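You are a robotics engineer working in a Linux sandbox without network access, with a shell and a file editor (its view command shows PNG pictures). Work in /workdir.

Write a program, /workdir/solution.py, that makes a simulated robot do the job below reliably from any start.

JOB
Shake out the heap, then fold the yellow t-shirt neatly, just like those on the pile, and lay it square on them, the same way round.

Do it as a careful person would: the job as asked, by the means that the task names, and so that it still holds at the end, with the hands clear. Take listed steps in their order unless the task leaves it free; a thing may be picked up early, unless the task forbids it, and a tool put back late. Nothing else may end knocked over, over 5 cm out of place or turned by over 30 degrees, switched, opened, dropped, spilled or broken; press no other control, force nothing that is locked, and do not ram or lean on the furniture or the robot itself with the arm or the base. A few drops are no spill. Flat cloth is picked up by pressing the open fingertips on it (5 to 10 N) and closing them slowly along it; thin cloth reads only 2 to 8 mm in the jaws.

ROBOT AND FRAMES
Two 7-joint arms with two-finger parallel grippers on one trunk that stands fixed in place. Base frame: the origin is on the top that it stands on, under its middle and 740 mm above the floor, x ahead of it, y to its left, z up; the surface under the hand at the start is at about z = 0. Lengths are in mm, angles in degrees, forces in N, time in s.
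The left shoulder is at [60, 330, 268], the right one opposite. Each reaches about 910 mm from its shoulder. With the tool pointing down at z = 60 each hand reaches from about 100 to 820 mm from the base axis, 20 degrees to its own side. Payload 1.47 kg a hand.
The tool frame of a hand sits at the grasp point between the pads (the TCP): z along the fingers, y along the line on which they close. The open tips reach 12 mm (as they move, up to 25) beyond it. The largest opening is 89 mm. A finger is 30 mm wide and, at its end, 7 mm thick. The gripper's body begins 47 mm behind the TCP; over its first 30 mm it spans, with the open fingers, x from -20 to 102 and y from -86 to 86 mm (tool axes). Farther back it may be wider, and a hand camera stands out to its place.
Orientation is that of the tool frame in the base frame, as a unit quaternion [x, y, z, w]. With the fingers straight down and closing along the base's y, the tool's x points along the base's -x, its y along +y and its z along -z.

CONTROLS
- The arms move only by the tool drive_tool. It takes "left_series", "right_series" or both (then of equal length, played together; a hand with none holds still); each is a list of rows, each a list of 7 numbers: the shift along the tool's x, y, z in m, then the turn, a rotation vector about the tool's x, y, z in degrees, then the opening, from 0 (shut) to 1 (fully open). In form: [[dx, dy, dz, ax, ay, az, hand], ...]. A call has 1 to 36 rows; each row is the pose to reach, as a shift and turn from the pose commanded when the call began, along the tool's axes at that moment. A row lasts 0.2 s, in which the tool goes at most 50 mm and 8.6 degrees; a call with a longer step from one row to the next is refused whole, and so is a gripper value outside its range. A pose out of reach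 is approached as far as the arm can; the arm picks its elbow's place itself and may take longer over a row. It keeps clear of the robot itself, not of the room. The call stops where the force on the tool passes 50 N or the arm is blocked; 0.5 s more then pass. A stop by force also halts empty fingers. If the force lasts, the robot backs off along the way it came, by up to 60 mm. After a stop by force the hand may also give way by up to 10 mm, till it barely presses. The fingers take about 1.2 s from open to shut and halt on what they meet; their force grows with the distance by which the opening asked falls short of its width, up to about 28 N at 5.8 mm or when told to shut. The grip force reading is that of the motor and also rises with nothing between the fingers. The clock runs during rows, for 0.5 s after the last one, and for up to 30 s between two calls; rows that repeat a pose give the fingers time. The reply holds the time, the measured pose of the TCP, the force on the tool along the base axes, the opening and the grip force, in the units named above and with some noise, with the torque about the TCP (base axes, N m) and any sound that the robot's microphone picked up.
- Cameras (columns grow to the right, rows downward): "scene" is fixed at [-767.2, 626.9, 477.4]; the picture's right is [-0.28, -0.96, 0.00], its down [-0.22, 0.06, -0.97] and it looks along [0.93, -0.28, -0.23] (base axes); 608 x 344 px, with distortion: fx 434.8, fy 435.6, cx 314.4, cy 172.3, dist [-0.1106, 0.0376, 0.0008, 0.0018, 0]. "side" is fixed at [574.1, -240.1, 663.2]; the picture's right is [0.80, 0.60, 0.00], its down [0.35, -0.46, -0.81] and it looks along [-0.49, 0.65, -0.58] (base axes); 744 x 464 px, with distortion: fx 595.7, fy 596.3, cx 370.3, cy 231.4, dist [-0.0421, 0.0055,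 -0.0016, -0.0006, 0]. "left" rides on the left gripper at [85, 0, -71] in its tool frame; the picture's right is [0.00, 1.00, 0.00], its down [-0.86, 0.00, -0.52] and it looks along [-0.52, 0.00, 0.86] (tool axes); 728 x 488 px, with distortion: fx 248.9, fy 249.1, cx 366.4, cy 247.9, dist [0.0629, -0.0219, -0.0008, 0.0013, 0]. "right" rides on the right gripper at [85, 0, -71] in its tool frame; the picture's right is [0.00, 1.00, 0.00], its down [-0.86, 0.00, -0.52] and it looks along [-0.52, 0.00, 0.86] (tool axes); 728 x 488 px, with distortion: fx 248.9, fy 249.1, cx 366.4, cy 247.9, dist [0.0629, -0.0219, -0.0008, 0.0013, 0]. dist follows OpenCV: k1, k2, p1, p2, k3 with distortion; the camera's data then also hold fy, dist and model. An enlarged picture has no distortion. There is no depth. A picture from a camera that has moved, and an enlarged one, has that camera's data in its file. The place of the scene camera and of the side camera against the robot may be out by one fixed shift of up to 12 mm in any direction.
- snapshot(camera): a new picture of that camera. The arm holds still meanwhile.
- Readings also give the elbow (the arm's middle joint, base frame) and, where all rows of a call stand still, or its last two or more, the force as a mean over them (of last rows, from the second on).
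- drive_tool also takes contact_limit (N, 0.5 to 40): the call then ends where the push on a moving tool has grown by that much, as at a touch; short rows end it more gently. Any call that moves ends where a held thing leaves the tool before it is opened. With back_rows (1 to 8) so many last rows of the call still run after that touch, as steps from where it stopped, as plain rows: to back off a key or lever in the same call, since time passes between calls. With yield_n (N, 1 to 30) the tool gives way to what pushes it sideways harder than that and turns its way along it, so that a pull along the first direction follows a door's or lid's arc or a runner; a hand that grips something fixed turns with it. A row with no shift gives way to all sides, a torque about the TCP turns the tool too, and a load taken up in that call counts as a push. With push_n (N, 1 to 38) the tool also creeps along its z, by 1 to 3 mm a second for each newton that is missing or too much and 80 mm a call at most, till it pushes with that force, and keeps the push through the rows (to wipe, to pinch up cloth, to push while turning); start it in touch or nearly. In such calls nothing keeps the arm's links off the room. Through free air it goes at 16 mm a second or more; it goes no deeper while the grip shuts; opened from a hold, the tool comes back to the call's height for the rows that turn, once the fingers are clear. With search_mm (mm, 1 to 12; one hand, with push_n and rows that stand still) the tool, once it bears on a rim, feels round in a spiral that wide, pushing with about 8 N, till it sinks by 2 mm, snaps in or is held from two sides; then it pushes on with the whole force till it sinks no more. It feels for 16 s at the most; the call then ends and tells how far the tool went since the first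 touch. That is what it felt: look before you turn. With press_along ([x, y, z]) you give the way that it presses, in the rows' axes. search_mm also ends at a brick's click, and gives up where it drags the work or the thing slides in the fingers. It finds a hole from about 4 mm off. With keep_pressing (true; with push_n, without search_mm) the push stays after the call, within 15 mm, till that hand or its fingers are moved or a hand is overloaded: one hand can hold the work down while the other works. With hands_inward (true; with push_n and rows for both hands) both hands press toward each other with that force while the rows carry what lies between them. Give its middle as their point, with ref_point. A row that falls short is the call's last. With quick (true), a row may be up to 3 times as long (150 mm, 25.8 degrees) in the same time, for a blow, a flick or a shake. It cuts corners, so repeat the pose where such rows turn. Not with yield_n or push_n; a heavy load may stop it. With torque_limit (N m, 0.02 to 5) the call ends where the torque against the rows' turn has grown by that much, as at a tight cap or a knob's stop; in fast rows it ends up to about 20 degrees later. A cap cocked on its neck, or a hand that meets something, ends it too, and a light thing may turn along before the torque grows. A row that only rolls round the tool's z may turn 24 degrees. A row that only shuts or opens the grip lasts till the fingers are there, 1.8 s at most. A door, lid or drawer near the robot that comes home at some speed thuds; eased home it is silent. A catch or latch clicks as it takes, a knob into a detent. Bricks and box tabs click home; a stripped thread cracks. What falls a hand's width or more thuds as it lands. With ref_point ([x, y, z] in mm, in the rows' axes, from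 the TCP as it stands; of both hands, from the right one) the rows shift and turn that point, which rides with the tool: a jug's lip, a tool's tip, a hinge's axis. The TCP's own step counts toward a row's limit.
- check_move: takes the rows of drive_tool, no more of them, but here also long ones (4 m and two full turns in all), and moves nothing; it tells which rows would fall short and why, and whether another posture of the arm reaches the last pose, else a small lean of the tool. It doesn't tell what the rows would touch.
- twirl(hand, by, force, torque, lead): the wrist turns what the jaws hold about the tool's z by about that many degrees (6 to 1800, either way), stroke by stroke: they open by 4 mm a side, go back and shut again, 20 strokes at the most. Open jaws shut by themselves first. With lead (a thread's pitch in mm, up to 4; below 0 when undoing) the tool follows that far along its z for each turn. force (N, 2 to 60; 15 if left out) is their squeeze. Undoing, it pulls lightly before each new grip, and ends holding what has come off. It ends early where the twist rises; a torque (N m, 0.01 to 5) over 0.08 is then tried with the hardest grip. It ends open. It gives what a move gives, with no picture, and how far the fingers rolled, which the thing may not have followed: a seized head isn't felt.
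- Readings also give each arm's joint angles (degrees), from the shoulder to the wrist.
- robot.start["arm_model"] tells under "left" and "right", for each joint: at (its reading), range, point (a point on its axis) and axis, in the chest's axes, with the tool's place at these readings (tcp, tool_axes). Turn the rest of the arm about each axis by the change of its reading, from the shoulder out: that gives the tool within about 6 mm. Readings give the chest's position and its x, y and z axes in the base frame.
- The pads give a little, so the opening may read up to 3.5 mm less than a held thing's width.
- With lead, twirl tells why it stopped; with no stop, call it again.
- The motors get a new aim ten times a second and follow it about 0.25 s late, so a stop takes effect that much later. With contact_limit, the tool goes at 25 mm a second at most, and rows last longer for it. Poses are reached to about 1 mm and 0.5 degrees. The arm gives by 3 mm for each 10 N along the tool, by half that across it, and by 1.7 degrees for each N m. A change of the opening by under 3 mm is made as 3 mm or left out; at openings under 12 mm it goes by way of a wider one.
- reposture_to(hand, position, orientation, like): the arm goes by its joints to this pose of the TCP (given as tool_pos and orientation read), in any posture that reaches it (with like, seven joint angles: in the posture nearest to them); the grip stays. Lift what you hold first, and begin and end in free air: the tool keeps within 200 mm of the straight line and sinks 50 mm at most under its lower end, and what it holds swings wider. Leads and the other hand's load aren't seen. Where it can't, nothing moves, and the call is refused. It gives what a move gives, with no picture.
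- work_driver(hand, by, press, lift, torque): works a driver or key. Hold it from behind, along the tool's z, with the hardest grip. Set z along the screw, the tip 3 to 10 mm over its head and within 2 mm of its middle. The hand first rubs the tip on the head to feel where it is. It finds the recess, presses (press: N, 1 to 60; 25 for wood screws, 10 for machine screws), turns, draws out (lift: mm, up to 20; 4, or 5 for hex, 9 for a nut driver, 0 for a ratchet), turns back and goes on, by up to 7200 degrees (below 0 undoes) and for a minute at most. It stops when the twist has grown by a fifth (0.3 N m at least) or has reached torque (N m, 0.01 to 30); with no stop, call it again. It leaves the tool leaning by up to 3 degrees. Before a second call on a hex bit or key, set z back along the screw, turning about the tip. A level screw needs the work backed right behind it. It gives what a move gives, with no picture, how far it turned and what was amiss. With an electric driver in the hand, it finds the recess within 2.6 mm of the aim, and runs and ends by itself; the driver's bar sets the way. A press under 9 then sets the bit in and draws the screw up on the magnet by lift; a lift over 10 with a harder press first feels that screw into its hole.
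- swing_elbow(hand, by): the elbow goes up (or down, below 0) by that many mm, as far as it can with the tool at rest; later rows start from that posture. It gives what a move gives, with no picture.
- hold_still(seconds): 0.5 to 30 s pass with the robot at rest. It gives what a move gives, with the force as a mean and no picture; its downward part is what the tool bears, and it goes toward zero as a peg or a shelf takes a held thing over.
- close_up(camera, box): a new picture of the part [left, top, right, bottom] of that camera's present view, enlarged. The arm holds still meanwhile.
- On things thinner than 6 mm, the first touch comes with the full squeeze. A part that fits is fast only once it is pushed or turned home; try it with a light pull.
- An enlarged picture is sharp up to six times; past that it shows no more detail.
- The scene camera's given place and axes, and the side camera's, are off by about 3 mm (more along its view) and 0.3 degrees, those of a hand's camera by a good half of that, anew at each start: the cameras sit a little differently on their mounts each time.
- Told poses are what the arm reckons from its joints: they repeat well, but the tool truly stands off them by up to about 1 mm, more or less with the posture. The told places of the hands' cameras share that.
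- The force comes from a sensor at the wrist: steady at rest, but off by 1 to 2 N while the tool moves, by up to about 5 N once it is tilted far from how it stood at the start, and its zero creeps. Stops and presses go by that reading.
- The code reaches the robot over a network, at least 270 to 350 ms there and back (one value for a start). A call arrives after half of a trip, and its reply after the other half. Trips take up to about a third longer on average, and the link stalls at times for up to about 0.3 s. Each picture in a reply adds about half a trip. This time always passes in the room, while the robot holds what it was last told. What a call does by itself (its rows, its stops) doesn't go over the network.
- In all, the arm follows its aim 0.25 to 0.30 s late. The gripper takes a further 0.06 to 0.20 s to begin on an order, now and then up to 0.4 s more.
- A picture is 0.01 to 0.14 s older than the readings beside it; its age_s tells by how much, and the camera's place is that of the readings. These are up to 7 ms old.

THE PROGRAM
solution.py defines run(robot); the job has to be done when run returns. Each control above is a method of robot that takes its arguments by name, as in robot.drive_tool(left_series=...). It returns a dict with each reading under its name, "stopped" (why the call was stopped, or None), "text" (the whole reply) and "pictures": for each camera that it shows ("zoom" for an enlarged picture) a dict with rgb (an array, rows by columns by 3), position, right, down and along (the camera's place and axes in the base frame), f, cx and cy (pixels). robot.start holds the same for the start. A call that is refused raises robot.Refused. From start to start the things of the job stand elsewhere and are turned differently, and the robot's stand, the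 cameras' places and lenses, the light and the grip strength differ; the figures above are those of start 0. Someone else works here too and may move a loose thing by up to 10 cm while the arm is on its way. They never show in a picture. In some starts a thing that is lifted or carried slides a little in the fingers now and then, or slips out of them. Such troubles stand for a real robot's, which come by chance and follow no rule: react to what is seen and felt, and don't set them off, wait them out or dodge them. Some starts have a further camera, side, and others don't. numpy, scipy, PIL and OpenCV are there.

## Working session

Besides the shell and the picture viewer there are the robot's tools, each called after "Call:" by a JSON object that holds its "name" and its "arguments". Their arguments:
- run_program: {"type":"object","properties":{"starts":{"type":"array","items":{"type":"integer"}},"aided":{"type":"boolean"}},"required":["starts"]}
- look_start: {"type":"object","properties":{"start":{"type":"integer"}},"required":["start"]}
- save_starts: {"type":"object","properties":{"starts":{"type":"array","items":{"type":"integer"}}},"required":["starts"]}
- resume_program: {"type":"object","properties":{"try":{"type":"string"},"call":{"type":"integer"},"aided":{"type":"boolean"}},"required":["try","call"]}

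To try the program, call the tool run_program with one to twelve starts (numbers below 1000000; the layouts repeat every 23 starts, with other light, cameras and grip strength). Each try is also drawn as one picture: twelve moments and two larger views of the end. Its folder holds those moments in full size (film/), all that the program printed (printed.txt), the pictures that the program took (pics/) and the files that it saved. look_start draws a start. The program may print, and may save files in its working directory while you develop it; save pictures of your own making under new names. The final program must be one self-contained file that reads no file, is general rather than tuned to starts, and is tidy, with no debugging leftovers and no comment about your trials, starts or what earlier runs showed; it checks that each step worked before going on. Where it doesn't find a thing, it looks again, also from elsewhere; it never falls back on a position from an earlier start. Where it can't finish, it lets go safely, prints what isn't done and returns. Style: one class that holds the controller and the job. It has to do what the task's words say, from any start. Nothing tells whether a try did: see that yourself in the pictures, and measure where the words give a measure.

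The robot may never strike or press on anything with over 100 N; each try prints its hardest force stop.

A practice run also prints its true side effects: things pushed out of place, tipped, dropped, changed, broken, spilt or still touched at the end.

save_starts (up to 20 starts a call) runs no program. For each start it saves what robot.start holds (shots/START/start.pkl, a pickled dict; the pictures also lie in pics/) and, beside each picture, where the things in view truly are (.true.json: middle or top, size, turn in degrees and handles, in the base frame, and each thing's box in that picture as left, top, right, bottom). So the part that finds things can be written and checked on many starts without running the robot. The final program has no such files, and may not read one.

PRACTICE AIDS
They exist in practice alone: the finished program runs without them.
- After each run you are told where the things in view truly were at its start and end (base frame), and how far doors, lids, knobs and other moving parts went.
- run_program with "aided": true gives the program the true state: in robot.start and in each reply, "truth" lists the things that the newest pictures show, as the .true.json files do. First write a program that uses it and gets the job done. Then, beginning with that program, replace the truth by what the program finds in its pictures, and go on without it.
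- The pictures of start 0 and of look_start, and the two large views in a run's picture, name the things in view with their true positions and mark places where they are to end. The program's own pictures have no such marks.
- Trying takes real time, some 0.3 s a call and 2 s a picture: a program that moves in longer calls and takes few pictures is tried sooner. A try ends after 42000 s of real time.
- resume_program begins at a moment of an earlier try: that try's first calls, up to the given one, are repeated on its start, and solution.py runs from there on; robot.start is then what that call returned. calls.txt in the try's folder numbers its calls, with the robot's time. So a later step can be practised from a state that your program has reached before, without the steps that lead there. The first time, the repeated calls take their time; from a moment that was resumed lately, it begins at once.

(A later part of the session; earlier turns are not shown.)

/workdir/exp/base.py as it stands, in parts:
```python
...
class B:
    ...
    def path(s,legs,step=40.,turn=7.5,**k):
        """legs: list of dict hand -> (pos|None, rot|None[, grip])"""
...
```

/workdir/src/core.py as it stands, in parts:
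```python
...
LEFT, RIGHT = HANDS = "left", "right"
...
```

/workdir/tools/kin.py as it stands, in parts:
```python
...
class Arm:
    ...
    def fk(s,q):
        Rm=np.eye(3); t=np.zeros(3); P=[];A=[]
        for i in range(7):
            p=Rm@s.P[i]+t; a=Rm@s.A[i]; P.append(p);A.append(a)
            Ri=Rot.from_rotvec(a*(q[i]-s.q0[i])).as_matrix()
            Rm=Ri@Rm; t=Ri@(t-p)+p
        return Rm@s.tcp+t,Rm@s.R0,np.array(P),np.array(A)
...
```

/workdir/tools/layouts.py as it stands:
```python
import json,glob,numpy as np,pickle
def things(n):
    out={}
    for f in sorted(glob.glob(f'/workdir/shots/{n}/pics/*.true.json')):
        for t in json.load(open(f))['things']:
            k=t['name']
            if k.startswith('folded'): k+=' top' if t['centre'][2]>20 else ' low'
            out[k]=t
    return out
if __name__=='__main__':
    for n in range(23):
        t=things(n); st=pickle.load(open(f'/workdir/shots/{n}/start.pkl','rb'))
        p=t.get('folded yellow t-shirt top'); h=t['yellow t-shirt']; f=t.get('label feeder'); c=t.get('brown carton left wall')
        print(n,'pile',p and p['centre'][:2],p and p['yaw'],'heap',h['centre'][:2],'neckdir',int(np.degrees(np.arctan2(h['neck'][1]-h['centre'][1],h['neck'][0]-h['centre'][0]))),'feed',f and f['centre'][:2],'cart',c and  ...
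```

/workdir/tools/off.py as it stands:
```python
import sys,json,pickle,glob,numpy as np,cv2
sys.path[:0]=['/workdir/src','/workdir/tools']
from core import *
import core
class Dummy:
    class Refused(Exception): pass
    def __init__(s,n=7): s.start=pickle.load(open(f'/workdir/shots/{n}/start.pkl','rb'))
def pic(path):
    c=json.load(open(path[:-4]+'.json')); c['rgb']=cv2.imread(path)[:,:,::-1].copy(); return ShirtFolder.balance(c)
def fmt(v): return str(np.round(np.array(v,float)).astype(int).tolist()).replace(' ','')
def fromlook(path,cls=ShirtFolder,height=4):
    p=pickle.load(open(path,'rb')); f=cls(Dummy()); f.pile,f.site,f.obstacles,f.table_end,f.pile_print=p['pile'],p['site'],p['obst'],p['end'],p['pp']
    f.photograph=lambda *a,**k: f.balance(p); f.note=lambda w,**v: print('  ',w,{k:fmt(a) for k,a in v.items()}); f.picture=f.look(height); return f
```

```bash
cd /workdir; grep -n "survey" runs/048_start130/log.txt | cut -c1-400; awk '/>> stack/{f=1} f' runs/048_start130/log.txt | head -32 | cut -c1-300; echo; grep -n "survey" runs/048_start123/log.txt | cut -c1-400; grep "# package" runs/048_start123/log.txt; awk '/>> stack/{f=1} f' runs/048_start123/log.txt | head -20 | cut -c1-300
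```

```text
7:[10 16s r18] # survey end=[718,532] pile=([326,367,4] [107,89] 39.2) mark=[303,368,5] site=[195,40,14] obst=([533,-146,0] [61,91] 78.0) ([505,-146,0] [61,69] 78.0) ([331,-302,0] [101,98] 8.0)
[364 927s r12543] # >> stack 
[365 931s r12545]   l[324,347,380]t12 F1 w88.8 r[350,-300,300]t0 F1 w88.8 [-4,-50,0,131,1,87,-4] [6,-37,0,134,0,83,6] repos  
[366 931s r12546] # pinch g={l:([325,123,0] [6,-14] 21.9) r:([391,-40,0] [-6,14] 21.9)}
[367 935s r12548]   l[325,123,190]t15 F1 w88.8 r[350,-300,300]t0 F1 w88.8 [42,-29,-12,148,10,58,48] [6,-37,0,134,0,83,6] repos  
[368 936s r12549]   l[325,123,190]t15 F1 w88.8 r[390,-40,190]t15 F1 w88.8 [42,-29,-12,148,10,58,48] [45,-7,-10,129,16,56,4] repos  
[369 938s r12551]   l[326,123,95]t15 F1 w47.6 r[391,-40,95]t15 F2 w48.4 [42,-24,-8,165,11,27,46] [45,2,-9,136,23,40,-4] drive  
[370 943s r12584]   l[326,122,15]t15 F1 w47.6 r[391,-39,20]t31 F2 w48.4 [61,-5,-20,165,40,8,23] [52,12,-5,140,132,4,-105] drive contact_limit 
[371 945s r12628]   l[334,103,13]t15 F4 w7.6 r[383,-19,18]t31 F1 w5.6 [63,-1,-20,161,44,8,22] [56,14,-6,137,136,2,-107] drive push_n 
[372 949s r12742]   l[352,109,188]t14 F1 w5.2 r[401,-10,189]t15 F2 w4.8 [46,-26,-14,147,7,51,51] [35,-2,2,124,18,55,5] drive  
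[373 951s r12788]   l[358,196,187]t14 F1 w5.2 r[394,78,188]t15 F3 w4.8 [40,-35,-23,151,0,56,38] [39,6,7,115,16,53,19] drive  stopped in row 5 (left hand): the arm was blocked; the commanded pose is now the measured 
[373 951s r12788] # setback stopped in row 5 (left hand): the arm was blocked; the commanded pose is now the measured one 
[373 951s r12788] # >> set_down 
[374 952s r12814]   l[358,196,187]t14 F1 w5.2 r[396,76,188]t15 F1 w29.6 [40,-35,-23,151,0,56,38] [39,6,6,115,16,53,19] drive  
[375 953s r12838]   l[358,196,187]t14 F1 w5.2 r[396,75,258]t7 F2 w29.6 [40,-35,-23,151,0,56,38] [41,6,7,102,6,68,42] drive  
[376 955s r12867]   l[358,195,187]t14 F1 w5.2 r[396,75,259]t1 F1 w88.8 [40,-35,-23,151,0,56,38] [43,10,7,96,-1,74,46] drive  
[377 958s r12916]   l[358,195,188]t14 F1 w5.2 r[350,-300,300]t0 F1 w88.8 [40,-35,-23,151,0,56,38] [6,-37,0,134,0,83,6] repos  
[378 962s r12989]   l[231,-65,499]t0 F1 w5.2 r[350,-300,300]t0 F1 w88.8 [56,4,11,61,-1,114,81] [6,-37,0,134,0,83,6] drive  
[379 966s r13085]   l[551,141,21]t0 F4 w5.2 r[350,-300,300]t0 F1 w88.8 [32,26,-12,115,8,39,30] [6,-37,0,134,0,83,6] drive  
[380 969s r13142]   l[552,141,24]t0 F2 w22.4 r[350,-300,300]t0 F1 w88.8 [32,26,-12,115,8,39,29] [6,-36,0,134,0,83,6] drive  
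[381 970s r13173]   l[571,147,65]t0 F0 w22.4 r[350,-300,300]t0 F1 w88.8 [32,24,-13,110,7,47,29] [6,-36,0,134,0,83,6] drive  
[382 972s r13205]   l[571,146,134]t0 F1 w22.4 r[350,-300,300]t0 F1 w88.8 [32,18,-13,106,5,57,31] [6,-36,0,134,0,83,6] drive  
[383 974s r13206]   l[528,146,189]t0 F1 w70.0 r[350,-300,300]t0 F1 w88.8 [34,7,-13,111,2,62,34] [6,-36,0,134,0,83,6] drive  
[383 974s r13206] # >> take_back 
[384 976s r13207]   l[324,217,380]t6 F1 w88.8 r[350,-300,300]t0 F1 w88.8 [21,-34,-2,118,5,96,20] [6,-36,0,134,0,83,6] repos  
[386 978s r13210]   l[421,103,380]t12 F1 w88.8 r[350,-300,300]t0 F1 w88.8 [31,-18,4,109,-6,79,36] [6,-37,0,134,0,83,6] repos  
[387 978s r13211] # look v25_look area=32.5 print=1.0
[387 978s r13211] # truth own=[[581,134,6],[491,74,1],[430,21,5],[544,75,26]] neck=[607,124,2] open=0.2 top=54.0
[387 978s r13211] # flat frame=[387,35,22] length=213.5 size=8.1 hem=8.6 sides=2.4 neck=0.4 collar=2.8 skew=29.1 slope=44.3 sleeves=4.5 creases=1.4
[387 978s r13211] Traceback (most recent call last):
  File "solution.py", line 1377, in run
    try: script(d)
         ~~~~~~^^^

7:[10 17s r18] # survey end=[716,632] pile=([246,483,-3] [108,90] 33.9) mark=[223,486,-1] site=[210,150,14] obst=([528,-30,0] [61,82] 78.0) ([500,-30,0] [61,60] 78.0) ([328,-247,0] [98,153] 8.0)
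[210 570s r7748] # package frame=[433,182,21] size=[230,185] mark=[-14,-11,0] length=0.4 width=0.2 jut=0.3 fill=0.6 middle=0.6 turn=0.0
[212 570s r7751] # >> stack 
[213 574s r7753]   l[244,463,380]t12 F1 w88.8 r[350,-300,300]t0 F1 w88.3 [-42,-55,-2,132,6,94,-42] [6,-37,0,134,0,83,6] repos  
[214 574s r7754] # pinch g={l:([367,252,0] [5,-14] 20.6) r:([430,86,0] [-5,14] 20.6)}
[215 577s r7756]   l[367,252,189]t15 F1 w88.8 r[350,-300,300]t0 F1 w88.3 [12,-37,-7,154,11,56,21] [6,-37,0,134,0,83,6] repos  
[216 579s r7757]   l[367,252,190]t15 F0 w88.8 r[430,86,190]t15 F1 w88.3 [12,-37,-7,154,11,56,21] [29,13,16,106,12,56,17] repos  
[217 581s r7759]   l[367,253,95]t15 F1 w48.0 r[430,85,96]t15 F1 w48.4 [15,-26,-9,164,16,36,15] [31,20,13,113,14,42,13] drive  
[217 581s r7759] # setback no room for the right arm 
[217 581s r7759] # >> set_down 
[218 582s r7761]   l[367,253,95]t15 F1 w30.0 r[430,85,96]t15 F1 w29.5 [15,-26,-9,164,16,36,15] [31,20,13,113,14,42,13] drive  
[219 585s r7762]   l[367,254,165]t7 F0 w30.0 r[430,85,164]t8 F1 w29.5 [11,-32,-2,154,7,54,27] [36,16,11,105,4,56,23] drive  
[220 586s r7764]   l[367,254,165]t7 F0 w30.0 r[430,85,191]t0 F1 w88.8 [11,-32,-2,154,7,54,27] [39,17,10,98,-3,65,30] drive  
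[221 589s r7766]   l[367,254,165]t7 F1 w30.0 r[351,-299,300]t0 F1 w88.8 [11,-32,-2,154,7,54,27] [6,-37,0,134,0,83,6] repos  
[222 591s r7767]   l[367,254,191]t0 F1 w88.8 r[351,-299,300]t0 F1 w88.8 [10,-30,4,147,2,63,33] [6,-37,0,134,0,83,6] drive  
[223 594s r7769]   l[419,213,379]t12 F1 w88.8 r[351,-299,300]t0 F1 w88.8 [19,-28,1,118,-3,79,21] [6,-37,0,134,0,83,6] repos  
[224 594s r7770] # look v15_look area=40.8 print=1.0
[224 594s r7770] # truth own=[[480,220,13],[491,147,16],[450,170,5],[433,195,11]] neck=[534,217,9] open=0.3 top=38.0
[224 594s r7770] # flat frame=[324,135,21] length=218.2 size=7.9 hem=5.6 sides=0.7 neck=0.3 collar=2.4 skew=11.1 slope=44.3 sleeves=3.8 creases=1.4
[224 594s r7770] # corners  hem=
[224 594s r7770] # hem odds odds=-6.7 up=0.0
[224 594s r7771] # >> shake_by_corner 
```

```bash
cd /workdir; cat tools/elb.py; cat tools/kin.py | head -50; grep -n "373\|372" runs/048_start130/calls.txt | cut -c1-400; cat runs/048_start130/printed.txt
```

```text
import sys,re,glob; sys.path.insert(0,'/workdir/tools')
from off import *
from kin import Arm
A={h:Arm(h) for h in HANDS}; f=ShirtFolder(Dummy()); thr=float(sys.argv[2])
for d in sorted(glob.glob(f'/workdir/runs/{sys.argv[1]}_start*'),key=lambda d:int(d.split('start')[1])):
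    L=open(d+'/log.txt').read().split('\n'); act=''; wall=None; out=[]
    for l in L:
        m=re.search(r'survey end=\[(\d+),(\d+)',l)
        if m: wall=int(m[2])
        m=re.search(r'# >> (\w+)',l)
        if m: act=m[1].replace('shake_','')
        m=re.search(r'^\[(\d+) .*w[\d.]+ (\[[-\d,]+\]) (\[[-\d,]+\]) (\w+)(.*)',l)
        if m and wall:
            q=np.radians(eval(m[2])); t,R,P,_=A[LEFT].fk(q); tip=t+R[:,2]*23
            c,reach=f.spheres(LEFT,tip,Rotation.from_matrix(R)); gap=wall-P[3][1]
            if gap<thr: out.append(f"  {m[1]} {act} {m[4][:3]} {fmt(tip)} t{np.degrees(np.arccos(-R[2,2])):.0f}>{bearing(R[:,2]):.0f} q{m[2]} gap{gap:.0f} model{wall-c[0,ELBOW,1]:.0f} x{P[3][0]:.0f}"+(' BLOCK' if 'blocked' in m[5] else ''))
    print(d.split('start')[1],wall,len(out)); print('\n'.join(out[:int(sys.argv[3])]))
import numpy as np,pickle,sys
from scipy.spatial.transform import Rotation as Rot
sys.path.insert(0,'/workdir/exp')
from base import down
ST=pickle.load(open('/workdir/shots/7/start.pkl','rb'))
class Arm:
    def __init__(s,h,st=ST):
        m=st['arm_model'][h]; s.q0=np.radians(m['at']); s.lim=np.radians(m['range'])
        s.P=np.array(m['point'])+[0,0,268]; s.A=np.array(m['axis']); s.A/=np.linalg.norm(s.A,axis=1)[:,None]
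        s.tcp=np.array(m['tcp'])+[0,0,268]; s.R0=Rot.from_matrix(np.array(m['tool_axes']).T).as_matrix()
    def fk(s,q):
        Rm=np.eye(3); t=np.zeros(3); P=[];A=[]
        for i in range(7):
            p=Rm@s.P[i]+t; a=Rm@s.A[i]; P.append(p);A.append(a)
            Ri=Rot.from_rotvec(a*(q[i]-s.q0[i])).as_matrix()
            Rm=Ri@Rm; t=Ri@(t-p)+p
        return Rm@s.tcp+t,Rm@s.R0,np.array(P),np.array(A)
    def ik(s,p,R,q,it=60):
        q=q.copy(); R=R.as_matrix()
        for _ in range(it):
            t,Rm,P,A=s.fk(q)
            e=np.r_[(p-t)/300,Rot.from_matrix(R@Rm.T).as_rotvec()]
            J=np.vstack([np.cross(A,t-P).T/300,A.T])
            Ji=J.T@np.linalg.inv(J@J.T+1e-3*np.eye(6))
            mid=s.lim.mean(1); half=(s.lim[:,1]-s.lim[:,0])/2
            g=-((q-mid)/half)**9*0.1-0.2*q*np.array([0,0,1,0,.5,0,0])
            dq=Ji@e+(np.eye(7)-np.linalg.pinv(J)@J)@g
            q=np.clip(q+dq*min(1,0.3/np.abs(dq).max()),s.lim[:,0],s.lim[:,1])
        t,Rm,P,A=s.fk(q)
        return q,np.linalg.norm(p-t),np.degrees(Rot.from_matrix(R@Rm.T).magnitude()),P
    def solve(s,p,R,sg):
        best=None; p=np.array(p,float); hd=np.arctan2(p[1]-s.P[0][1],p[0]-60)*(-1 if sg>0 else 1)
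        for q6 in (80,0,-50):
            for q7 in (0,):
                q=np.radians([0,0,0,100,0,q6,q7]); q[0]=hd
                r=s.ik(p,R,q,80); c=r[1]+r[2]+abs(r[0][2])+abs(r[0][4])
                if best is None or c<best[0]: best=(c,r)
        return best[1]
if __name__=='__main__':
    np.set_printoptions(precision=0,suppress=True,linewidth=200)
    for h in ['left','right']:
        a=Arm(h); print(h,a.fk(np.zeros(7))[2],a.fk(np.zeros(7))[0],a.fk(np.zeros(7))[1])
    a=Arm('left'); print(a.fk(np.radians([-70.0, -37.6, 39.5, 65.5, 39.4, 119.1, 174.2]))[0])
    a=Arm('right'); print(a.fk(np.radians([101.4, -115.8, -39.6, 143.6, -53.5, 93.5, -175.3]))[0])
140:140 373.4 s reposture_to
141:141 373.7 s close_up
372:372 948.7 s drive_tool
373:373 950.6 s drive_tool
Setback: a side did not fold in straight.
Setback: stopped in row 5 (left hand): the arm was blocked; the commanded pose is now the measured one.
KeyError: 'cap'
```

```bash
cd /workdir; for d in runs/04[5-8]_start*; do if grep -q ">> stack" $d/log.txt; then echo $d $(grep -o "end=\[[0-9,]*\] pile=(\[[-0-9,]*\]" $d/log.txt) $(grep -o "site=\[[-0-9,]*\]" $d/log.txt) $(grep -o "package frame=[^m]*" $d/log.txt | tail -1); awk '/>> stack/{f=1} f' $d/log.txt | sed -n '7p;9,10p' | cut -d']' -f2- | cut -c1-170; fi; done
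```

```text
runs/045_start1 end=[718,742] pile=([232,585,0] site=[230,265,12] package frame=[430,311,11] size=[219,193]
   l[381,396,14]t15 F0 w47.7 r[417,213,19]t26 F1 w48.3 [-12,-1,-5,156,31,30,-34] [64,36,-7,111,-3,8,51] drive  
   l[405,378,190]t15 F1 w6.3 r[432,239,189]t15 F1 w6.9 [-14,-22,-3,142,15,62,-13] [47,35,9,76,7,60,39] drive  
   l[286,652,188]t5 F1 w6.3 r[287,515,189]t47 F1 w6.9 [-28,-11,-28,130,-2,65,-53] [76,59,-2,53,-5,21,80] drive  
runs/045_start13 end=[720,630] pile=([254,484,-4] site=[230,150,14] package frame=[433,190,23] size=[193,188]
   l[381,265,14]t15 F1 w47.6 r[451,101,19]t24 F3 w47.6 [25,-5,-16,162,40,18,-6] [66,30,-14,115,-31,25,58] drive  
   l[409,251,184]t15 F1 w6.7 r[462,129,183]t15 F1 w3.1 [14,-27,-8,149,12,52,22] [31,24,15,91,9,60,18] drive  
   l[325,544,184]t5 F1 w6.7 r[314,410,184]t25 F0 w3.1 [1,-26,-38,140,-14,66,-32] [63,49,10,58,0,50,73] drive  
runs/045_start16 end=[716,580] pile=([297,431,4] site=[220,115,10] package frame=[401,134,15] size=[208,190]
   l[353,214,14]t15 F2 w48.0 r[399,40,15]t16 F2 w47.5 [37,-8,-18,165,38,16,-2] [34,18,12,136,10,12,21] drive  
   l[378,197,183]t15 F1 w6.4 r[413,67,182]t15 F1 w6.8 [24,-30,-8,151,11,51,25] [28,8,16,115,14,52,21] drive  
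   l[353,503,185]t1 F1 w6.4 r[359,372,186]t20 F1 w6.8 [7,-30,-34,144,-18,62,-12] [57,50,14,53,-2,60,62] drive  
runs/045_start20 end=[718,534] pile=([322,373,0] site=[210,40,16] package frame=[410,101,18] size=[213,207]
   l[352,187,14]t15 F1 w48.0 r[413,-3,21]t32 F1 w48.4 [44,-6,-18,165,40,14,5] [-4,27,55,148,44,-24,-24] drive  
   l[378,171,185]t15 F1 w4.8 r[426,24,185]t15 F1 w5.6 [28,-29,-8,151,10,49,33] [43,4,-5,117,18,54,10] drive  
   l[377,449,186]t0 F1 w4.8 r[378,295,186]t15 F0 w5.6 [15,-29,-32,143,-17,63,-6] [61,37,0,73,8,58,57] drive  
runs/045_start21 end=[718,536] pile=([350,382,-5] site=[220,60,12] package frame=[393,103,17] size=[227,186]
   l[333,177,14]t15 F1 w47.7 r[384,8,15]t15 F1 w48.1 [47,-9,-18,168,39,12,8] [48,16,-5,134,34,28,-3] drive  
   l[359,161,185]t15 F1 w5.1 r[397,35,185]t15 F1 w6.8 [31,-32,-8,153,9,50,35] [50,1,-8,121,17,52,15] drive  
   l[405,445,188]t5 F1 w5.1 r[392,317,188]t15 F1 w6.8 [21,-22,-38,136,-10,64,-15] [64,43,-6,62,12,62,60] drive  
runs/045_start22 end=[714,734] pile=([204,573,7] site=[220,270,10] package frame=[438,302,11] size=[227,213]
   l[385,394,14]t15 F1 w47.9 r[424,194,20]t33 F2 w48.3 [-12,0,-5,155,30,31,-33] [80,37,-26,118,-14,-3,67] drive  
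   l[409,374,184]t15 F1 w7.5 r[440,220,184]t15 F1 w4.4 [-13,-21,-3,142,16,61,-14] [42,33,14,80,4,58,40] drive  
   l[231,665,186]t2 F0 w7.1 r[259,511,185]t45 F2 w4.1 [-33,-20,-29,138,-10,59,-46] [68,58,14,55,-2,24,63] drive  
runs/046_start71 end=[713,635] pile=([266,492,-2] site=[230,165,12] package frame=[432,206,17] size=[219,189]
   l[376,285,15]t15 F1 w48.4 r[428,110,22]t43 F2 w48.4 [20,-6,-16,162,36,21,-12] [87,36,-30,137,10,-28,40] drive contact_limit 
   l[403,268,185]t15 F1 w4.9 r[443,138,185]t15 F0 w6.1 [11,-27,-9,148,12,55,13] [36,21,12,96,11,56,25] drive  
   l[322,556,187]t1 F1 w4.9 r[315,421,187]t26 F0 w6.1 [-4,-27,-33,142,-17,63,-29] [67,50,6,56,-2,49,73] drive  
runs/046_start73 end=[717,738] pile=([289,578,10] site=[230,270,10] package frame=[452,296,6] size=[231,187]
   l[405,380,15]t15 F0 w48.4 r[425,203,17]t24 F0 w48.0 [-9,3,-5,151,29,32,-34] [66,36,-10,109,-9,13,61] drive contact_limit 
   l[427,359,188]t15 F1 w6.0 r[444,227,188]t15 F0 w4.8 [-10,-17,-4,138,15,62,-14] [45,33,10,78,6,58,44] drive  
   l[325,649,189]t6 F1 w6.0 r[349,520,190]t59 F1 w4.3 [-26,-8,-26,127,2,62,-43] [74,64,-6,52,-6,5,70] drive  
runs/046_start75 end=[717,738] pile=([339,602,0] site=[220,275,10] package frame=[429,298,11] size=[228,177]
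   l[391,403,14]t15 F1 w48.0 r[417,228,14]t15 F0 w47.6 [-12,2,-7,152,29,33,-36] [47,43,9,92,7,35,40] drive contact_limit 
   l[415,384,189]t15 F1 w7.6 r[434,253,189]t15 F1 w7.2 [-12,-18,-5,139,15,63,-16] [48,37,9,72,6,61,44] drive  
   l[390,665,190]t0 F1 w7.6 r[388,535,191]t68 F2 w6.8 [-23,1,-23,118,1,61,-46] [67,81,11,28,1,3,60] drive  
runs/046_start78 end=[713,533] pile=([323,374,7] site=[220,50,12] package frame=[403,92,13] size=[204,189]
   l[360,175,15]t15 F1 w48.4 r[400,-3,15]t14 F1 w48.4 [40,-4,-13,162,42,16,-1] [51,15,-7,137,34,20,0] drive contact_limit 
   l[385,156,184]t15 F1 w6.1 r[414,23,186]t15 F1 w7.2 [29,-26,-7,148,12,50,28] [50,2,-11,121,17,52,16] drive  
   l[376,446,187]t5 F1 w6.1 r[393,313,187]t15 F1 w7.2 [12,-29,-32,144,-11,62,-4] [63,45,-6,59,15,65,47] drive  
runs/046_start79 end=[719,732] pile=([181,586,-6] site=[220,270,10] package frame=[442,303,7] size=[234,178]
   l[392,369,14]t15 F1 w48.4 r[444,204,15]t16 F3 w48.4 [0,-1,-12,156,33,27,-24] [63,44,-6,89,-15,41,51] drive contact_limit 
   l[418,353,182]t15 F2 w7.7 r[457,230,180]t15 F0 w3.5 [-4,-22,-8,143,14,57,-1] [43,39,12,70,6,64,32] drive  
   l[231,651,182]t1 F1 w7.3 r[221,525,184]t50 F0 w3.5 [-22,-23,-37,138,-16,62,-53] [69,59,16,57,10,18,68] drive  
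runs/046_start81 end=[715,533] pile=([369,364,8] site=[180,20,18] package frame=[371,101,13] size=[230,180]
   l[315,177,15]t15 F1 w48.4 r[355,9,15]t15 F1 w47.6 [43,-10,-17,167,32,21,10] [48,13,-1,139,34,23,2] drive contact_limit 
   l[341,159,184]t14 F1 w7.2 r[369,35,185]t15 F1 w6.8 [30,-31,-8,151,12,56,31] [48,-3,-4,126,16,50,21] drive  
   l[408,432,186]t5 F1 w7.2 r[425,309,187]t20 F1 w6.8 [17,-24,-34,140,-9,60,-2] [57,44,-1,63,16,59,42] drive  
runs/046_start83 end=[714,585] pile=([249,438,-4] site=[210,110,12] package frame=[416,151,16] size=[226,177]
   l[360,222,15]t15 F1 w48.3 r[407,59,17]t23 F1 w48.3 [33,-7,-16,165,39,17,-4] [33,20,16,138,15,1,16] drive contact_limit 
   l[386,206,186]t15 F1 w6.0 r[421,87,188]t15 F1 w6.0 [21,-29,-8,150,12,52,23] [32,11,13,109,13,53,22] drive  
   l[304,493,188]t5 F1 w5.3 r[294,370,188]t15 F1 w6.0 [4,-38,-35,147,-18,70,-22] [64,46,11,58,-5,62,77] drive  
runs/046_start88 end=[712,529] pile=([365,388,3] site=[220,65,10] package frame=[434,115,12] size=[226,170]
   l[382,191,14]t15 F1 w47.6 r[417,29,15]t15 F1 w48.4 [34,-1,-13,158,40,19,-4] [26,22,16,128,17,25,13] drive contact_limit 
   l[407,173,181]t15 F1 w4.8 r[432,55,183]t15 F1 w7.2 [26,-22,-9,145,13,50,22] [26,8,15,114,14,52,21] drive  
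   l[409,451,182]t1 F1 w4.8 r[417,332,183]t20 F1 w7.2 [11,-21,-28,140,-11,59,-6] [51,48,15,58,0,59,55] drive  
runs/048_start116 end=[715,734] pile=([229,581,1] site=[220,265,10] package frame=[443,296,10] size=[234,193]
   l[388,379,14]t15 F0 w48.5 r[422,196,19]t30 F1 w48.5 [-2,0,-13,155,30,30,-31] [72,35,-16,117,-5,1,55] drive contact_limit 
   l[412,360,185]t15 F0 w4.8 r[439,223,185]t15 F2 w5.1 [-4,-21,-10,142,13,60,-9] [46,33,8,79,8,59,38] drive  
   l[273,649,186]t0 F0 w4.4 r[277,510,187]t45 F3 w4.8 [-21,-18,-33,136,-11,60,-46] [71,59,8,53,4,24,68] drive  
runs/048_start121 end=[717,737] pile=([338,603,0] site=[220,275,10] package frame=[438,311,13] size=[225,179]
   l[385,386,14]t15 F0 w47.6 r[425,219,12]t10 F1 w48.4 [-10,-1,-6,156,32,30,-31] [53,43,3,90,3,38,39] drive contact_limit 
   l[409,369,188]t15 F1 w6.5 r[440,246,187]t15 F1 w5.2 [-12,-22,-3,142,16,61,-10] [48,38,8,70,7,63,38] drive  
   l[388,650,189]t5 F1 w6.5 r[388,525,189]t68 F1 w5.2 [-24,2,-23,117,5,65,-48] [65,73,12,43,7,-4,54] drive  
runs/048_start123 end=[716,632] pile=([246,483,-3] site=[210,150,14] package frame=[433,182,21] size=[230,185]
 # setback no room for the right arm 
   l[367,253,95]t15 F1 w30.0 r[430,85,96]t15 F1 w29.5 [15,-26,-9,164,16,36,15] [31,20,13,113,14,42,13] drive  
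   l[367,254,165]t7 F0 w30.0 r[430,85,164]t8 F1 w29.5 [11,-32,-2,154,7,54,27] [36,16,11,105,4,56,23] drive  
runs/048_start130 end=[718,532] pile=([326,367,4] site=[195,40,14] package frame=[390,54,22] size=[224,181]
   l[326,122,15]t15 F1 w47.6 r[391,-39,20]t31 F2 w48.4 [61,-5,-20,165,40,8,23] [52,12,-5,140,132,4,-105] drive contact_limit 
   l[352,109,188]t14 F1 w5.2 r[401,-10,189]t15 F2 w4.8 [46,-26,-14,147,7,51,51] [35,-2,2,124,18,55,5] drive  
   l[358,196,187]t14 F1 w5.2 r[394,78,188]t15 F3 w4.8 [40,-35,-23,151,0,56,38] [39,6,7,115,16,53,19] drive  stopped in row 5 (left hand): the arm was blocked; the command
runs/048_start131 end=[719,587] pile=([299,434,4] site=[210,105,14] package frame=[417,171,17] size=[217,173]
   l[362,244,14]t15 F1 w47.9 r[412,83,15]t15 F0 w47.5 [30,-7,-17,165,37,18,-5] [33,27,14,119,14,28,15] drive contact_limit 
   l[389,227,186]t15 F0 w5.3 r[423,111,187]t15 F1 w6.5 [18,-30,-8,150,11,53,21] [33,15,14,105,12,54,23] drive  
   l[348,499,188]t5 F0 w4.9 r[357,377,188]t20 F0 w6.5 [3,-29,-33,143,-12,64,-17] [61,48,9,56,-3,56,64] drive  
runs/048_start132 end=[717,734] pile=([330,575,11] site=[220,255,12] package frame=[432,302,10] size=[237,169]
   l[379,375,14]t15 F1 w47.6 r[406,216,14]t15 F1 w48.4 [-9,-2,-6,157,31,30,-33] [47,41,10,96,9,34,37] drive contact_limit 
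   l[404,355,183]t15 F2 w6.0 r[421,242,185]t15 F1 w6.4 [-11,-22,-3,144,16,61,-11] [48,33,8,78,7,58,42] drive  
   l[363,640,186]t6 F2 w6.0 r[382,526,188]t69 F1 w6.0 [-24,-5,-24,125,4,61,-39] [67,73,7,44,4,-6,50] drive  
runs/048_start133 end=[718,537] pile=([272,383,0] site=[210,65,10] package frame=[444,105,12] size=[221,182]
   l[394,186,14]t15 F0 w48.4 r[432,12,20]t34 F2 w48.0 [32,1,-10,156,41,19,-5] [56,21,-8,148,11,-22,25] drive contact_limit 
   l[419,167,186]t15 F0 w4.4 r[448,39,186]t15 F2 w6.0 [26,-19,-8,142,13,50,23] [26,8,13,113,14,53,18] drive  
   l[323,448,188]t5 F1 w4.4 r[326,319,189]t15 F2 w6.0 [7,-39,-30,149,-15,68,-11] [55,37,15,74,-4,56,68] drive  
runs/048_start135 end=[716,533] pile=([319,371,0] site=[205,45,14] package frame=[411,89,16] size=[228,179]
   l[352,161,14]t15 F1 w47.7 r[400,-4,15]t14 F0 w48.5 [44,-4,-14,162,42,14,6] [50,15,-7,136,34,22,-4] drive contact_limit 
   l[378,144,185]t15 F1 w6.8 r[413,24,185]t15 F0 w4.8 [31,-27,-7,149,11,48,34] [50,2,-11,120,18,53,14] drive  
   l[367,433,186]t5 F1 w6.8 r[369,308,187]t15 F1 w4.8 [16,-31,-34,144,-13,65,-8] [66,38,-6,70,13,58,56] drive  
runs/048_start136 end=[716,533] pile=([350,379,-5] site=[200,65,10] package frame=[411,106,8] size=[225,175]
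   l[366,183,15]t15 F1 w48.0 r[388,18,14]t15 F1 w48.4 [36,-3,-13,160,41,19,-7] [45,17,0,134,32,23,8] drive contact_limit 
   l[390,163,186]t15 F2 w6.5 r[403,43,186]t15 F1 w7.2 [27,-24,-8,146,13,52,20] [47,2,-4,121,16,50,25] drive  
   l[406,433,187]t5 F1 w6.5 r[394,314,188]t15 F1 w7.2 [15,-21,-31,137,-7,63,-17] [62,42,-3,64,9,60,62] drive  
```

```bash
cd /workdir; python3 tools/elb.py 048 85 6 | cut -c1-150; cat tools/fake.py
```

```text
116 734 0

121 737 0

123 632 0

126 537 0

128 633 0

130 532 0

131 587 0

132 734 0

133 537 0

135 533 0

136 533 0

137 736 0

import sys,time; sys.path.insert(0,'/workdir/tools')
from off import *
from layouts import things
class Fake(Dummy):
    def __init__(s,n):
        super().__init__(n); s.st={k:v for k,v in s.start.items() if k!='pictures'}; s.time=0
    def reposture_to(s,hand,position,orientation,like):
        s.st=dict(s.st); s.st[hand+'_tool_pos']=position; s.st[hand+'_orientation']=orientation; s.st['stopped']=None; s.hook('repo',like); return s.st
    def hold_still(s,seconds): return s.st
    def swing_elbow(s,**k): return s.st
    def drive_tool(s,quick=False,**k):
        s.st=dict(s.st); s.st['stopped']=None
        st0=dict(s.st); n=len(k.get('left_series',k.get('right_series'))); assert n<=36
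        for i in range(n):
            for h in HANDS:
                if h+'_series' not in k: continue
                row=np.array(k[h+'_series'][i]); prev=np.array(k[h+'_series'][i-1]) if i else np.zeros(7); m=3 if quick else 1
                assert length(row[:3]-prev[:3])<=0.05*m and np.degrees((Rotation.from_rotvec(prev[3:6],degrees=True).inv()*Rotation.from_rotvec(row[3:6],degrees=True)).magnitude())<=8.6*m
                r=Rotation.from_quat(st0[h+'_orientation'])
                s.st[h+'_tool_pos']=(st0[h+'_tool_pos']+r.apply(row[:3]*1000)).tolist(); s.st[h+'_orientation']=(r*Rotation.from_rotvec(row[3:6],degrees=True)).as_quat().tolist(); s.st[h+'_gripper_width']=max(4,row[6]*89)
            s.time+=0.2; s.hook('push' if 'push_n' in k else 'row',None)
        s.time+=0.9
        return s.st
FLAT=[(0,52),(14,0),(0,-52),(35,-135),(70,-185),(160,-178),(150,-146),(415,-157),(415,157),(150,146),(160,178),(70,185),(35,135)]
def dense(P):
    P=np.array(P,float); return np.concatenate([np.linspace(a,b,int(length(a-b))+2) for a,b in zip(P,np.roll(P,-1,0))])
def setup(n):
    r=Fake(n); f=ShirtFolder(r); t=things(n); p=t['folded yellow t-shirt top']; fy=t['label feeder']['centre'][1]
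    f.table_end=np.array([715,fy+642.]); f.pile=(np.array([*p['centre'][:2],p['yaw']+90]),np.array([108,90.]),36); f.pile_print=f.pile[0]
    f.obstacles=[(np.array([526,fy-20,0.]),np.array([60,80.]),78),(np.array([498,fy-20,0.]),np.array([60,58.]),78),(np.array([327,fy-260,0.]),np.array([97,170.]),8)]
    f.site=f.choose_site(); f.follow_pile=lambda *a,**k:None; f.find_dragged_hem=lambda fr:250
    def photo(x,y,box=None):
        f.park(RIGHT); f.travel({LEFT:f.goal(LEFT,(x-62,y,380),(12,0),0)})
    f.photograph=photo
    return r,f,t
def shape(f,P,frame=None):
    f.outline=np.round(to_base(f.site if frame is None else frame,dense(P))).astype(np.int32); f.shirt=f.paint(f.outline)
def trial(n,only=None,verbose=False):
    r,f,t=setup(n); rec=[]
    def hook(kind,like):
        f.state=r.st; S={h:f.spheres(h,*f.pose(h)) for h in HANDS}; row={'kind':kind}
        for h in HANDS:
            c,reach=S[h]; tip,rot=f.pose(h); z=rot.apply([0,0,1]); q=f.posture(h,tip,rot)
            own=(length(c[0,FINGERS:HAND_PARTS,None]-c[0,None,-4:])-RADII[-4:]-RADII[FINGERS:HAND_PARTS,None]).min()
            row[h]=dict(tip=tip,lean=np.degrees(np.arccos(min(1,-z[2]))),to=bearing(z),side=np.degrees(np.arcsin(abs(rot.apply([0,1,0])[2]))),room=f.room_gaps(c)[0,FINGERS:HAND_PARTS].min(),elbow=f.room_gaps(c)[0,ELBOW],own=own,reach=reach[0],j6=q[5],j7=abs(q[6]))
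        row['apart']=(length(S[LEFT][0][0][:,None]-S[RIGHT][0][0])-RADII-RADII[:,None]).min(); rec.append(row)
    r.hook=hook; print(n,'site',fmt(f.site),'pile',fmt(f.pile[0]))
    hem=lambda u,w:{h:to_base(f.site,(u,SIDE[h]*w)) for h in HANDS}
    c=np.array([*t['yellow t-shirt']['centre'][:2],0]); strip=[(0,52),(14,0),(0,-52),(20,-90),(415,-90),(415,90),(20,90)]
    pk=np.append(to_base(f.site,(230,0)),f.site[2])
    from types import SimpleNamespace as NS
    def pair(a,b):
        a,b=to_base(f.site,a),to_base(f.site,b); d=(a-b)/length(a-b)
        return {LEFT:NS(point=a,grip=np.append(a-20*d,0),chance=1),RIGHT:NS(point=b,grip=np.append(b+20*d,0),chance=1)}
    acts=[('heap',[(90,90),(-90,90),(-90,-90),(90,-90)],c,lambda:f.shake_heap(f.heap_middle())),('tip',FLAT,None,lambda:f.shake_by_corner(pair((380,20),(0,0))[LEFT])),('diag',FLAT,None,lambda:f.shake_by_pair(pair((440,55),(-20,-60)))),
     ('slv',FLAT,None,lambda:f.shake_by_pair(pair((10,170),(300,-20)))),('hemL',FLAT,None,lambda:f.shake_by_hem(pair((320,160),(10,160)))),('hemR',FLAT,None,lambda:f.shake_by_hem(pair((320,-160),(10,-160)))),('hemN',FLAT,None,lambda:f.shake_by_hem(pair((0,157),(0,-157)))),('hem',FLAT,None,lambda:f.shake_by_hem(pair((415,157),(415,-157)))),('swing',FLAT,None,lambda:f.swing_round(pair((415,157),(415,-157)))),('swingN',FLAT,None,lambda:f.swing_round(pair((0,157),(0,-157)))),('swingA',FLAT,None,lambda:f.swing_round(pair((400,100),(150,-90)))),('swingB',FLAT,None,lambda:f.swing_round(pair((100,150),(320,-70)))),('odd',FLAT,None,lambda:f.shake_by_pair(pair((200,-130),(-20,100)))),('hemS',FLAT,None,lambda:f.shake_by_hem(pair((325,-110),(15,-110)))),
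     ('right',FLAT,None,lambda:f.fold_side(f.site,425,-1,91)),('left',FLAT,None,lambda:f.fold_side(f.site,425,1,91)),('half',strip,None,lambda:f.fold_in_half(f.site,229)),
     ('stack',[(112,94),(112,-94),(-112,-94),(-112,94)],pk,lambda:f.stack(pk,np.array([112,94.])))]
    for name,P,fr,act in acts:
        if only and name not in only: continue
        f.photograph(485,f.site[1]+40); rec.clear(); shape(f,P,fr); t0=time.time(); T=r.time; err=''
        try: act()
        except f.Setback as e: err='!!'+str(e); f.held.clear()
        if not rec: print(name,err); continue
        push=[x for x in rec if x['kind']=='push']
        print(f' {name:5} {r.time-T:2.0f}s cpu{time.time()-t0:.1f} apart{min(x["apart"] for x in rec):4.0f} '+' | '.join(f"room{min(x[h]['room'] for x in rec):4.0f} el{min(x[h]['elbow'] for x in rec):4.0f} reach{min(x[h]['reach'] for x in rec):4.0f}-{max(x[h]['reach'] for x in rec):3.0f} lean{max(x[h]['lean'] for x in rec):3.0f} j6{min(x[h]['j6'] for x in rec):4.0f} j7{max(x[h]['j7'] for x in rec):4.0f} p{push[0][h]['lean'] if push else -1:3.0f}/{push[0][h]['side'] if push else -1:2.0f}" for h in HANDS),err)
        if verbose:
            for x in rec: print('    ',x['kind'],round(x['apart']),*(f"{fmt(x[h]['tip'])} {x[h]['lean']:.0f}>{x[h]['to']:.0f} room{x[h]['room']:.0f} el{x[h]['elbow']:.0f} re{x[h]['reach']:.0f} j6 {x[h]['j6']:.0f}" for h in HANDS))
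if __name__=='__main__':
    ns=[int(a) for a in sys.argv[1].split(',')]
    for n in ns:
        if len(sys.argv)>2 and sys.argv[2]=='site': r,f,t=setup(n); print(n,fmt(f.site),fmt(f.pile[0]),end=' ; ')
        else: trial(n,sys.argv[2].split(',') if len(sys.argv)>2 and sys.argv[2]!='all' else None,len(sys.argv)>3)
```

```bash
cd /workdir; cat > /tmp/k.py <<'E'
import sys; sys.path.insert(0,'/workdir/tools')
from off import *
from kin import Arm
np.set_printoptions(precision=0,suppress=True,linewidth=200)
A={h:Arm(h) for h in HANDS}
for h,q in ((LEFT,[46,-26,-14,147,7,51,51]),(LEFT,[40,-35,-23,151,0,56,38]),(RIGHT,[39,6,7,115,16,53,19]),(LEFT,[16,-31,-34,144,-13,65,-8]),(LEFT,[21,-22,-38,136,-10,64,-15])):
    t,R,P,_=A[h].fk(np.radians(q)); print(h,t,P.tolist().__repr__() if 0 else P.round().tolist())
print(np.degrees(A[LEFT].lim))
E
python3 /tmp/k.py; grep -h "blocked" runs/04*/log.txt | grep -v setback | cut -c1-170; ls runs/048_start130/film | head -20
```

```text
left [349. 111. 209.] [[60.0, 330.0, 268.0], [60.0, 330.0, 268.0], [-29.0, 422.0, 531.0], [12.0, 398.0, 554.0], [282.0, 205.0, 440.0], [282.0, 205.0, 440.0], [349.0, 147.0, 355.0]]
left [359. 203. 213.] [[60.0, 330.0, 268.0], [60.0, 330.0, 268.0], [-69.0, 438.0, 508.0], [-25.0, 428.0, 536.0], [284.0, 288.0, 445.0], [284.0, 288.0, 445.0], [356.0, 239.0, 358.0]]
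right [392.  74. 213.] [[60.0, -330.0, 268.0], [60.0, -330.0, 268.0], [84.0, -311.0, 559.0], [120.0, -273.0, 554.0], [351.0, -32.0, 444.0], [351.0, -32.0, 444.0], [404.0, 37.0, 357.0]]
left [367. 435. 208.] [[60.0, 330.0, 268.0], [60.0, 330.0, 268.0], [-85.0, 372.0, 519.0], [-41.0, 390.0, 542.0], [295.0, 447.0, 456.0], [295.0, 447.0, 456.0], [369.0, 448.0, 357.0]]
left [409. 445. 215.] [[60.0, 330.0, 268.0], [60.0, 330.0, 268.0], [-42.0, 369.0, 540.0], [5.0, 386.0, 555.0], [337.0, 452.0, 463.0], [337.0, 452.0, 463.0], [411.0, 457.0, 365.0]]
[[-175.  175.]
 [-116.  118.]
 [-175.  175.]
 [  -3.  181.]
 [-175.  175.]
 [ -95.  178.]
 [-175.  175.]]
[46 109s r1596]   l[406,411,94]t0 F1 w35.5 r[214,450,94]t30 F2 w36.0 [-5,-12,-8,150,-2,42,-22] [77,52,2,70,-1,28,-1] drive  stopped in row 2 (left hand): the arm was bloc
[156 376s r6213]   l[420,507,69]t0 F1 w36.0 r[201,425,69]t18 F4 w36.0 [-8,0,-18,142,0,38,-6] [76,56,4,60,0,46,13] drive  stopped in row 3 (left hand): the arm was blocked
[81 198s r2895]   l[191,225,99]t15 F1 w21.8 r[318,-166,101]t0 F0 w22.1 [32,-45,-2,170,5,68,136] [42,-24,-10,158,-6,45,-71] drive  stopped in row 2 (left hand): the arm wa
[83 201s r2898]   l[191,226,115]t14 F1 w29.4 r[317,-166,118]t0 F0 w30.1 [28,-50,0,170,8,72,132] [41,-26,-9,157,-5,49,-71] drive  stopped in row 2 (left hand): the arm was
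[85 204s r2900]   l[191,228,152]t13 F0 w29.4 r[317,-166,158]t1 F0 w30.1 [23,-59,0,168,10,80,128] [41,-31,-8,153,-5,57,-71] drive  stopped in row 2 (left hand): the arm wa
[29 76s r871]   l[373,323,280]t1 F1 w3.5 r[503,-73,279]t0 F2 w3.2 [32,-36,-23,134,-13,81,78] [13,7,18,97,-2,77,-76] drive  stopped in row 13 (left hand): the arm was bloc
<run_path>.ShirtFolder.Setback: stopped in row 13 (left hand): the arm was blocked (forearm on something outside); the commanded pose is now the measured one
[32 77s r851]   l[252,257,124]t1 F0 w21.6 r[334,-132,126]t0 F1 w22.4 [24,-53,-4,171,-3,64,80] [22,-20,14,150,6,49,-71] drive  stopped in row 2 (left hand): the arm was bl
<run_path>.ShirtFolder.Setback: stopped in row 2 (left hand): the arm was blocked (forearm on something outside); the commanded pose is now the measured one
[13 22s r20]   l[273,123,248]t20 F0 w88.8 r[350,-300,300]t0 F0 w88.8 [37,-43,-7,149,15,69,90] [5,-37,1,134,0,83,6] repos  stopped (left hand): the arm was blocked (forear
[39 95s r1173]   l[185,209,132]t23 F0 w21.6 r[248,-91,132]t0 F0 w22.0 [26,-48,-6,168,13,75,119] [55,-28,-4,156,-2,52,-49] drive  stopped in row 4 (left hand): the arm was
[41 99s r1175]   l[186,209,157]t20 F1 w30.2 r[248,-91,158]t0 F1 w29.9 [20,-60,-3,169,16,80,117] [55,-30,-3,153,-2,57,-49] drive  stopped in row 3 (left hand): the arm was
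[154 393s r4301]   l[253,261,87]t7 F1 w21.6 r[339,-139,91]t0 F0 w21.6 [31,-42,-17,171,-10,58,82] [38,-15,-4,153,-2,41,-66] drive  stopped in row 2 (left hand): the arm wa
[156 397s r4304]   l[252,262,88]t7 F1 w29.5 r[337,-140,91]t0 F0 w29.5 [28,-42,-14,171,-7,58,80] [38,-15,-4,154,-2,42,-67] drive  stopped in row 2 (left hand): the arm was
[158 400s r4307]   l[253,262,112]t5 F1 w29.5 r[337,-140,115]t0 F1 w29.5 [24,-49,-9,170,-4,62,77] [38,-19,-4,152,-2,46,-67] drive  stopped in row 2 (left hand): the arm wa
[160 402s r4309]   l[253,262,161]t4 F1 w29.5 r[338,-139,165]t1 F1 w29.5 [24,-59,-8,167,-3,71,77] [38,-24,-3,147,-2,56,-66] drive  stopped in row 2 (left hand): the arm wa
[165 410s r4315]   l[255,261,232]t5 F0 w67.0 r[350,-300,300]t0 F1 w88.6 [24,-60,-7,156,-1,82,77] [7,-37,-1,134,0,83,6] drive  stopped in row 2 (left hand): the arm was bl
[291 700s r6987]   l[185,207,94]t23 F1 w36.0 r[275,-54,97]t1 F0 w35.6 [33,-42,-13,171,10,66,129] [52,-13,0,150,1,43,-58] drive  stopped in row 3 (left hand): the arm was 
[293 703s r6990]   l[184,208,98]t23 F1 w29.9 r[275,-56,102]t1 F0 w29.5 [30,-43,-9,171,12,67,127] [51,-14,0,150,1,44,-58] drive  stopped in row 2 (left hand): the arm was 
[295 706s r6992]   l[185,208,115]t21 F1 w29.9 r[275,-55,119]t0 F0 w29.5 [25,-50,-6,171,14,71,125] [51,-16,1,149,1,47,-58] drive  stopped in row 2 (left hand): the arm was
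[297 710s r6995]   l[186,209,145]t19 F1 w29.9 r[275,-55,151]t0 F1 w29.5 [20,-63,-2,172,17,78,124] [51,-20,1,146,1,53,-58] drive  stopped in row 2 (left hand): the arm was
[79 193s r2259]   l[199,235,144]t13 F0 w2.0 r[367,64,139]t0 F0 w3.6 [22,-57,-2,169,8,78,114] [49,10,3,117,-1,54,-88] drive  stopped in row 8 (left hand): the arm was bloc
[84 203s r2439]   l[200,236,147]t15 F0 w2.0 r[349,-300,300]t0 F0 w88.8 [21,-57,-4,168,8,78,98] [6,-37,0,134,0,83,6] drive  stopped in row 4 (left hand): the arm was block
[89 211s r2596]   l[201,238,147]t14 F1 w2.0 r[350,-300,300]t0 F0 w88.8 [21,-58,-4,168,8,78,83] [6,-37,0,134,0,83,6] drive  stopped in row 4 (left hand): the arm was block
[94 220s r2751]   l[202,239,148]t14 F1 w2.0 r[349,-300,300]t0 F0 w88.8 [20,-59,-4,168,8,78,69] [6,-37,0,134,0,83,6] drive  stopped in row 4 (left hand): the arm was block
[99 228s r2894]   l[202,240,148]t13 F1 w2.0 r[350,-300,300]t0 F0 w88.8 [20,-60,-4,169,8,78,56] [5,-37,0,134,0,83,6] drive  stopped in row 4 (left hand): the arm was block
[104 237s r3001]   l[204,241,149]t14 F1 w2.0 r[350,-300,300]t0 F1 w88.8 [20,-60,-5,169,7,78,41] [5,-37,0,134,0,83,6] drive  stopped in row 4 (left hand): the arm was bloc
[109 245s r3097]   l[205,238,155]t13 F1 w2.0 r[350,-300,300]t0 F0 w88.8 [24,-60,-7,168,6,78,33] [5,-37,1,134,0,83,6] drive  stopped in row 4 (left hand): the arm was bloc
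<run_path>.ShirtFolder.Setback: stopped in row 8 (left hand): the arm was blocked; the commanded pose is now the measured one
[163 430s r3492]   l[638,51,47]t48 F1 w2.8 r[352,-20,45]t47 F1 w3.6 [-35,57,56,118,-14,1,25] [57,35,8,103,-33,84,66] drive  stopped in row 14 (left hand): the arm was blo
[148 404s r3355]   l[631,60,50]t47 F1 w3.2 r[340,-15,46]t48 F1 w2.0 [-35,53,54,121,-20,-4,30] [67,35,-2,103,-28,83,49] drive  stopped in row 13 (left hand): the arm was b
[373 951s r12788]   l[358,196,187]t14 F1 w5.2 r[394,78,188]t15 F3 w4.8 [40,-35,-23,151,0,56,38] [39,6,7,115,16,53,19] drive  stopped in row 5 (left hand): the arm was blo
00_0s.png
01_38s.png
02_78s.png
03_118s.png
04_168s.png
05_244s.png
06_310s.png
07_439s.png
08_608s.png
09_756s.png
10_887s.png
11_978s.png
```

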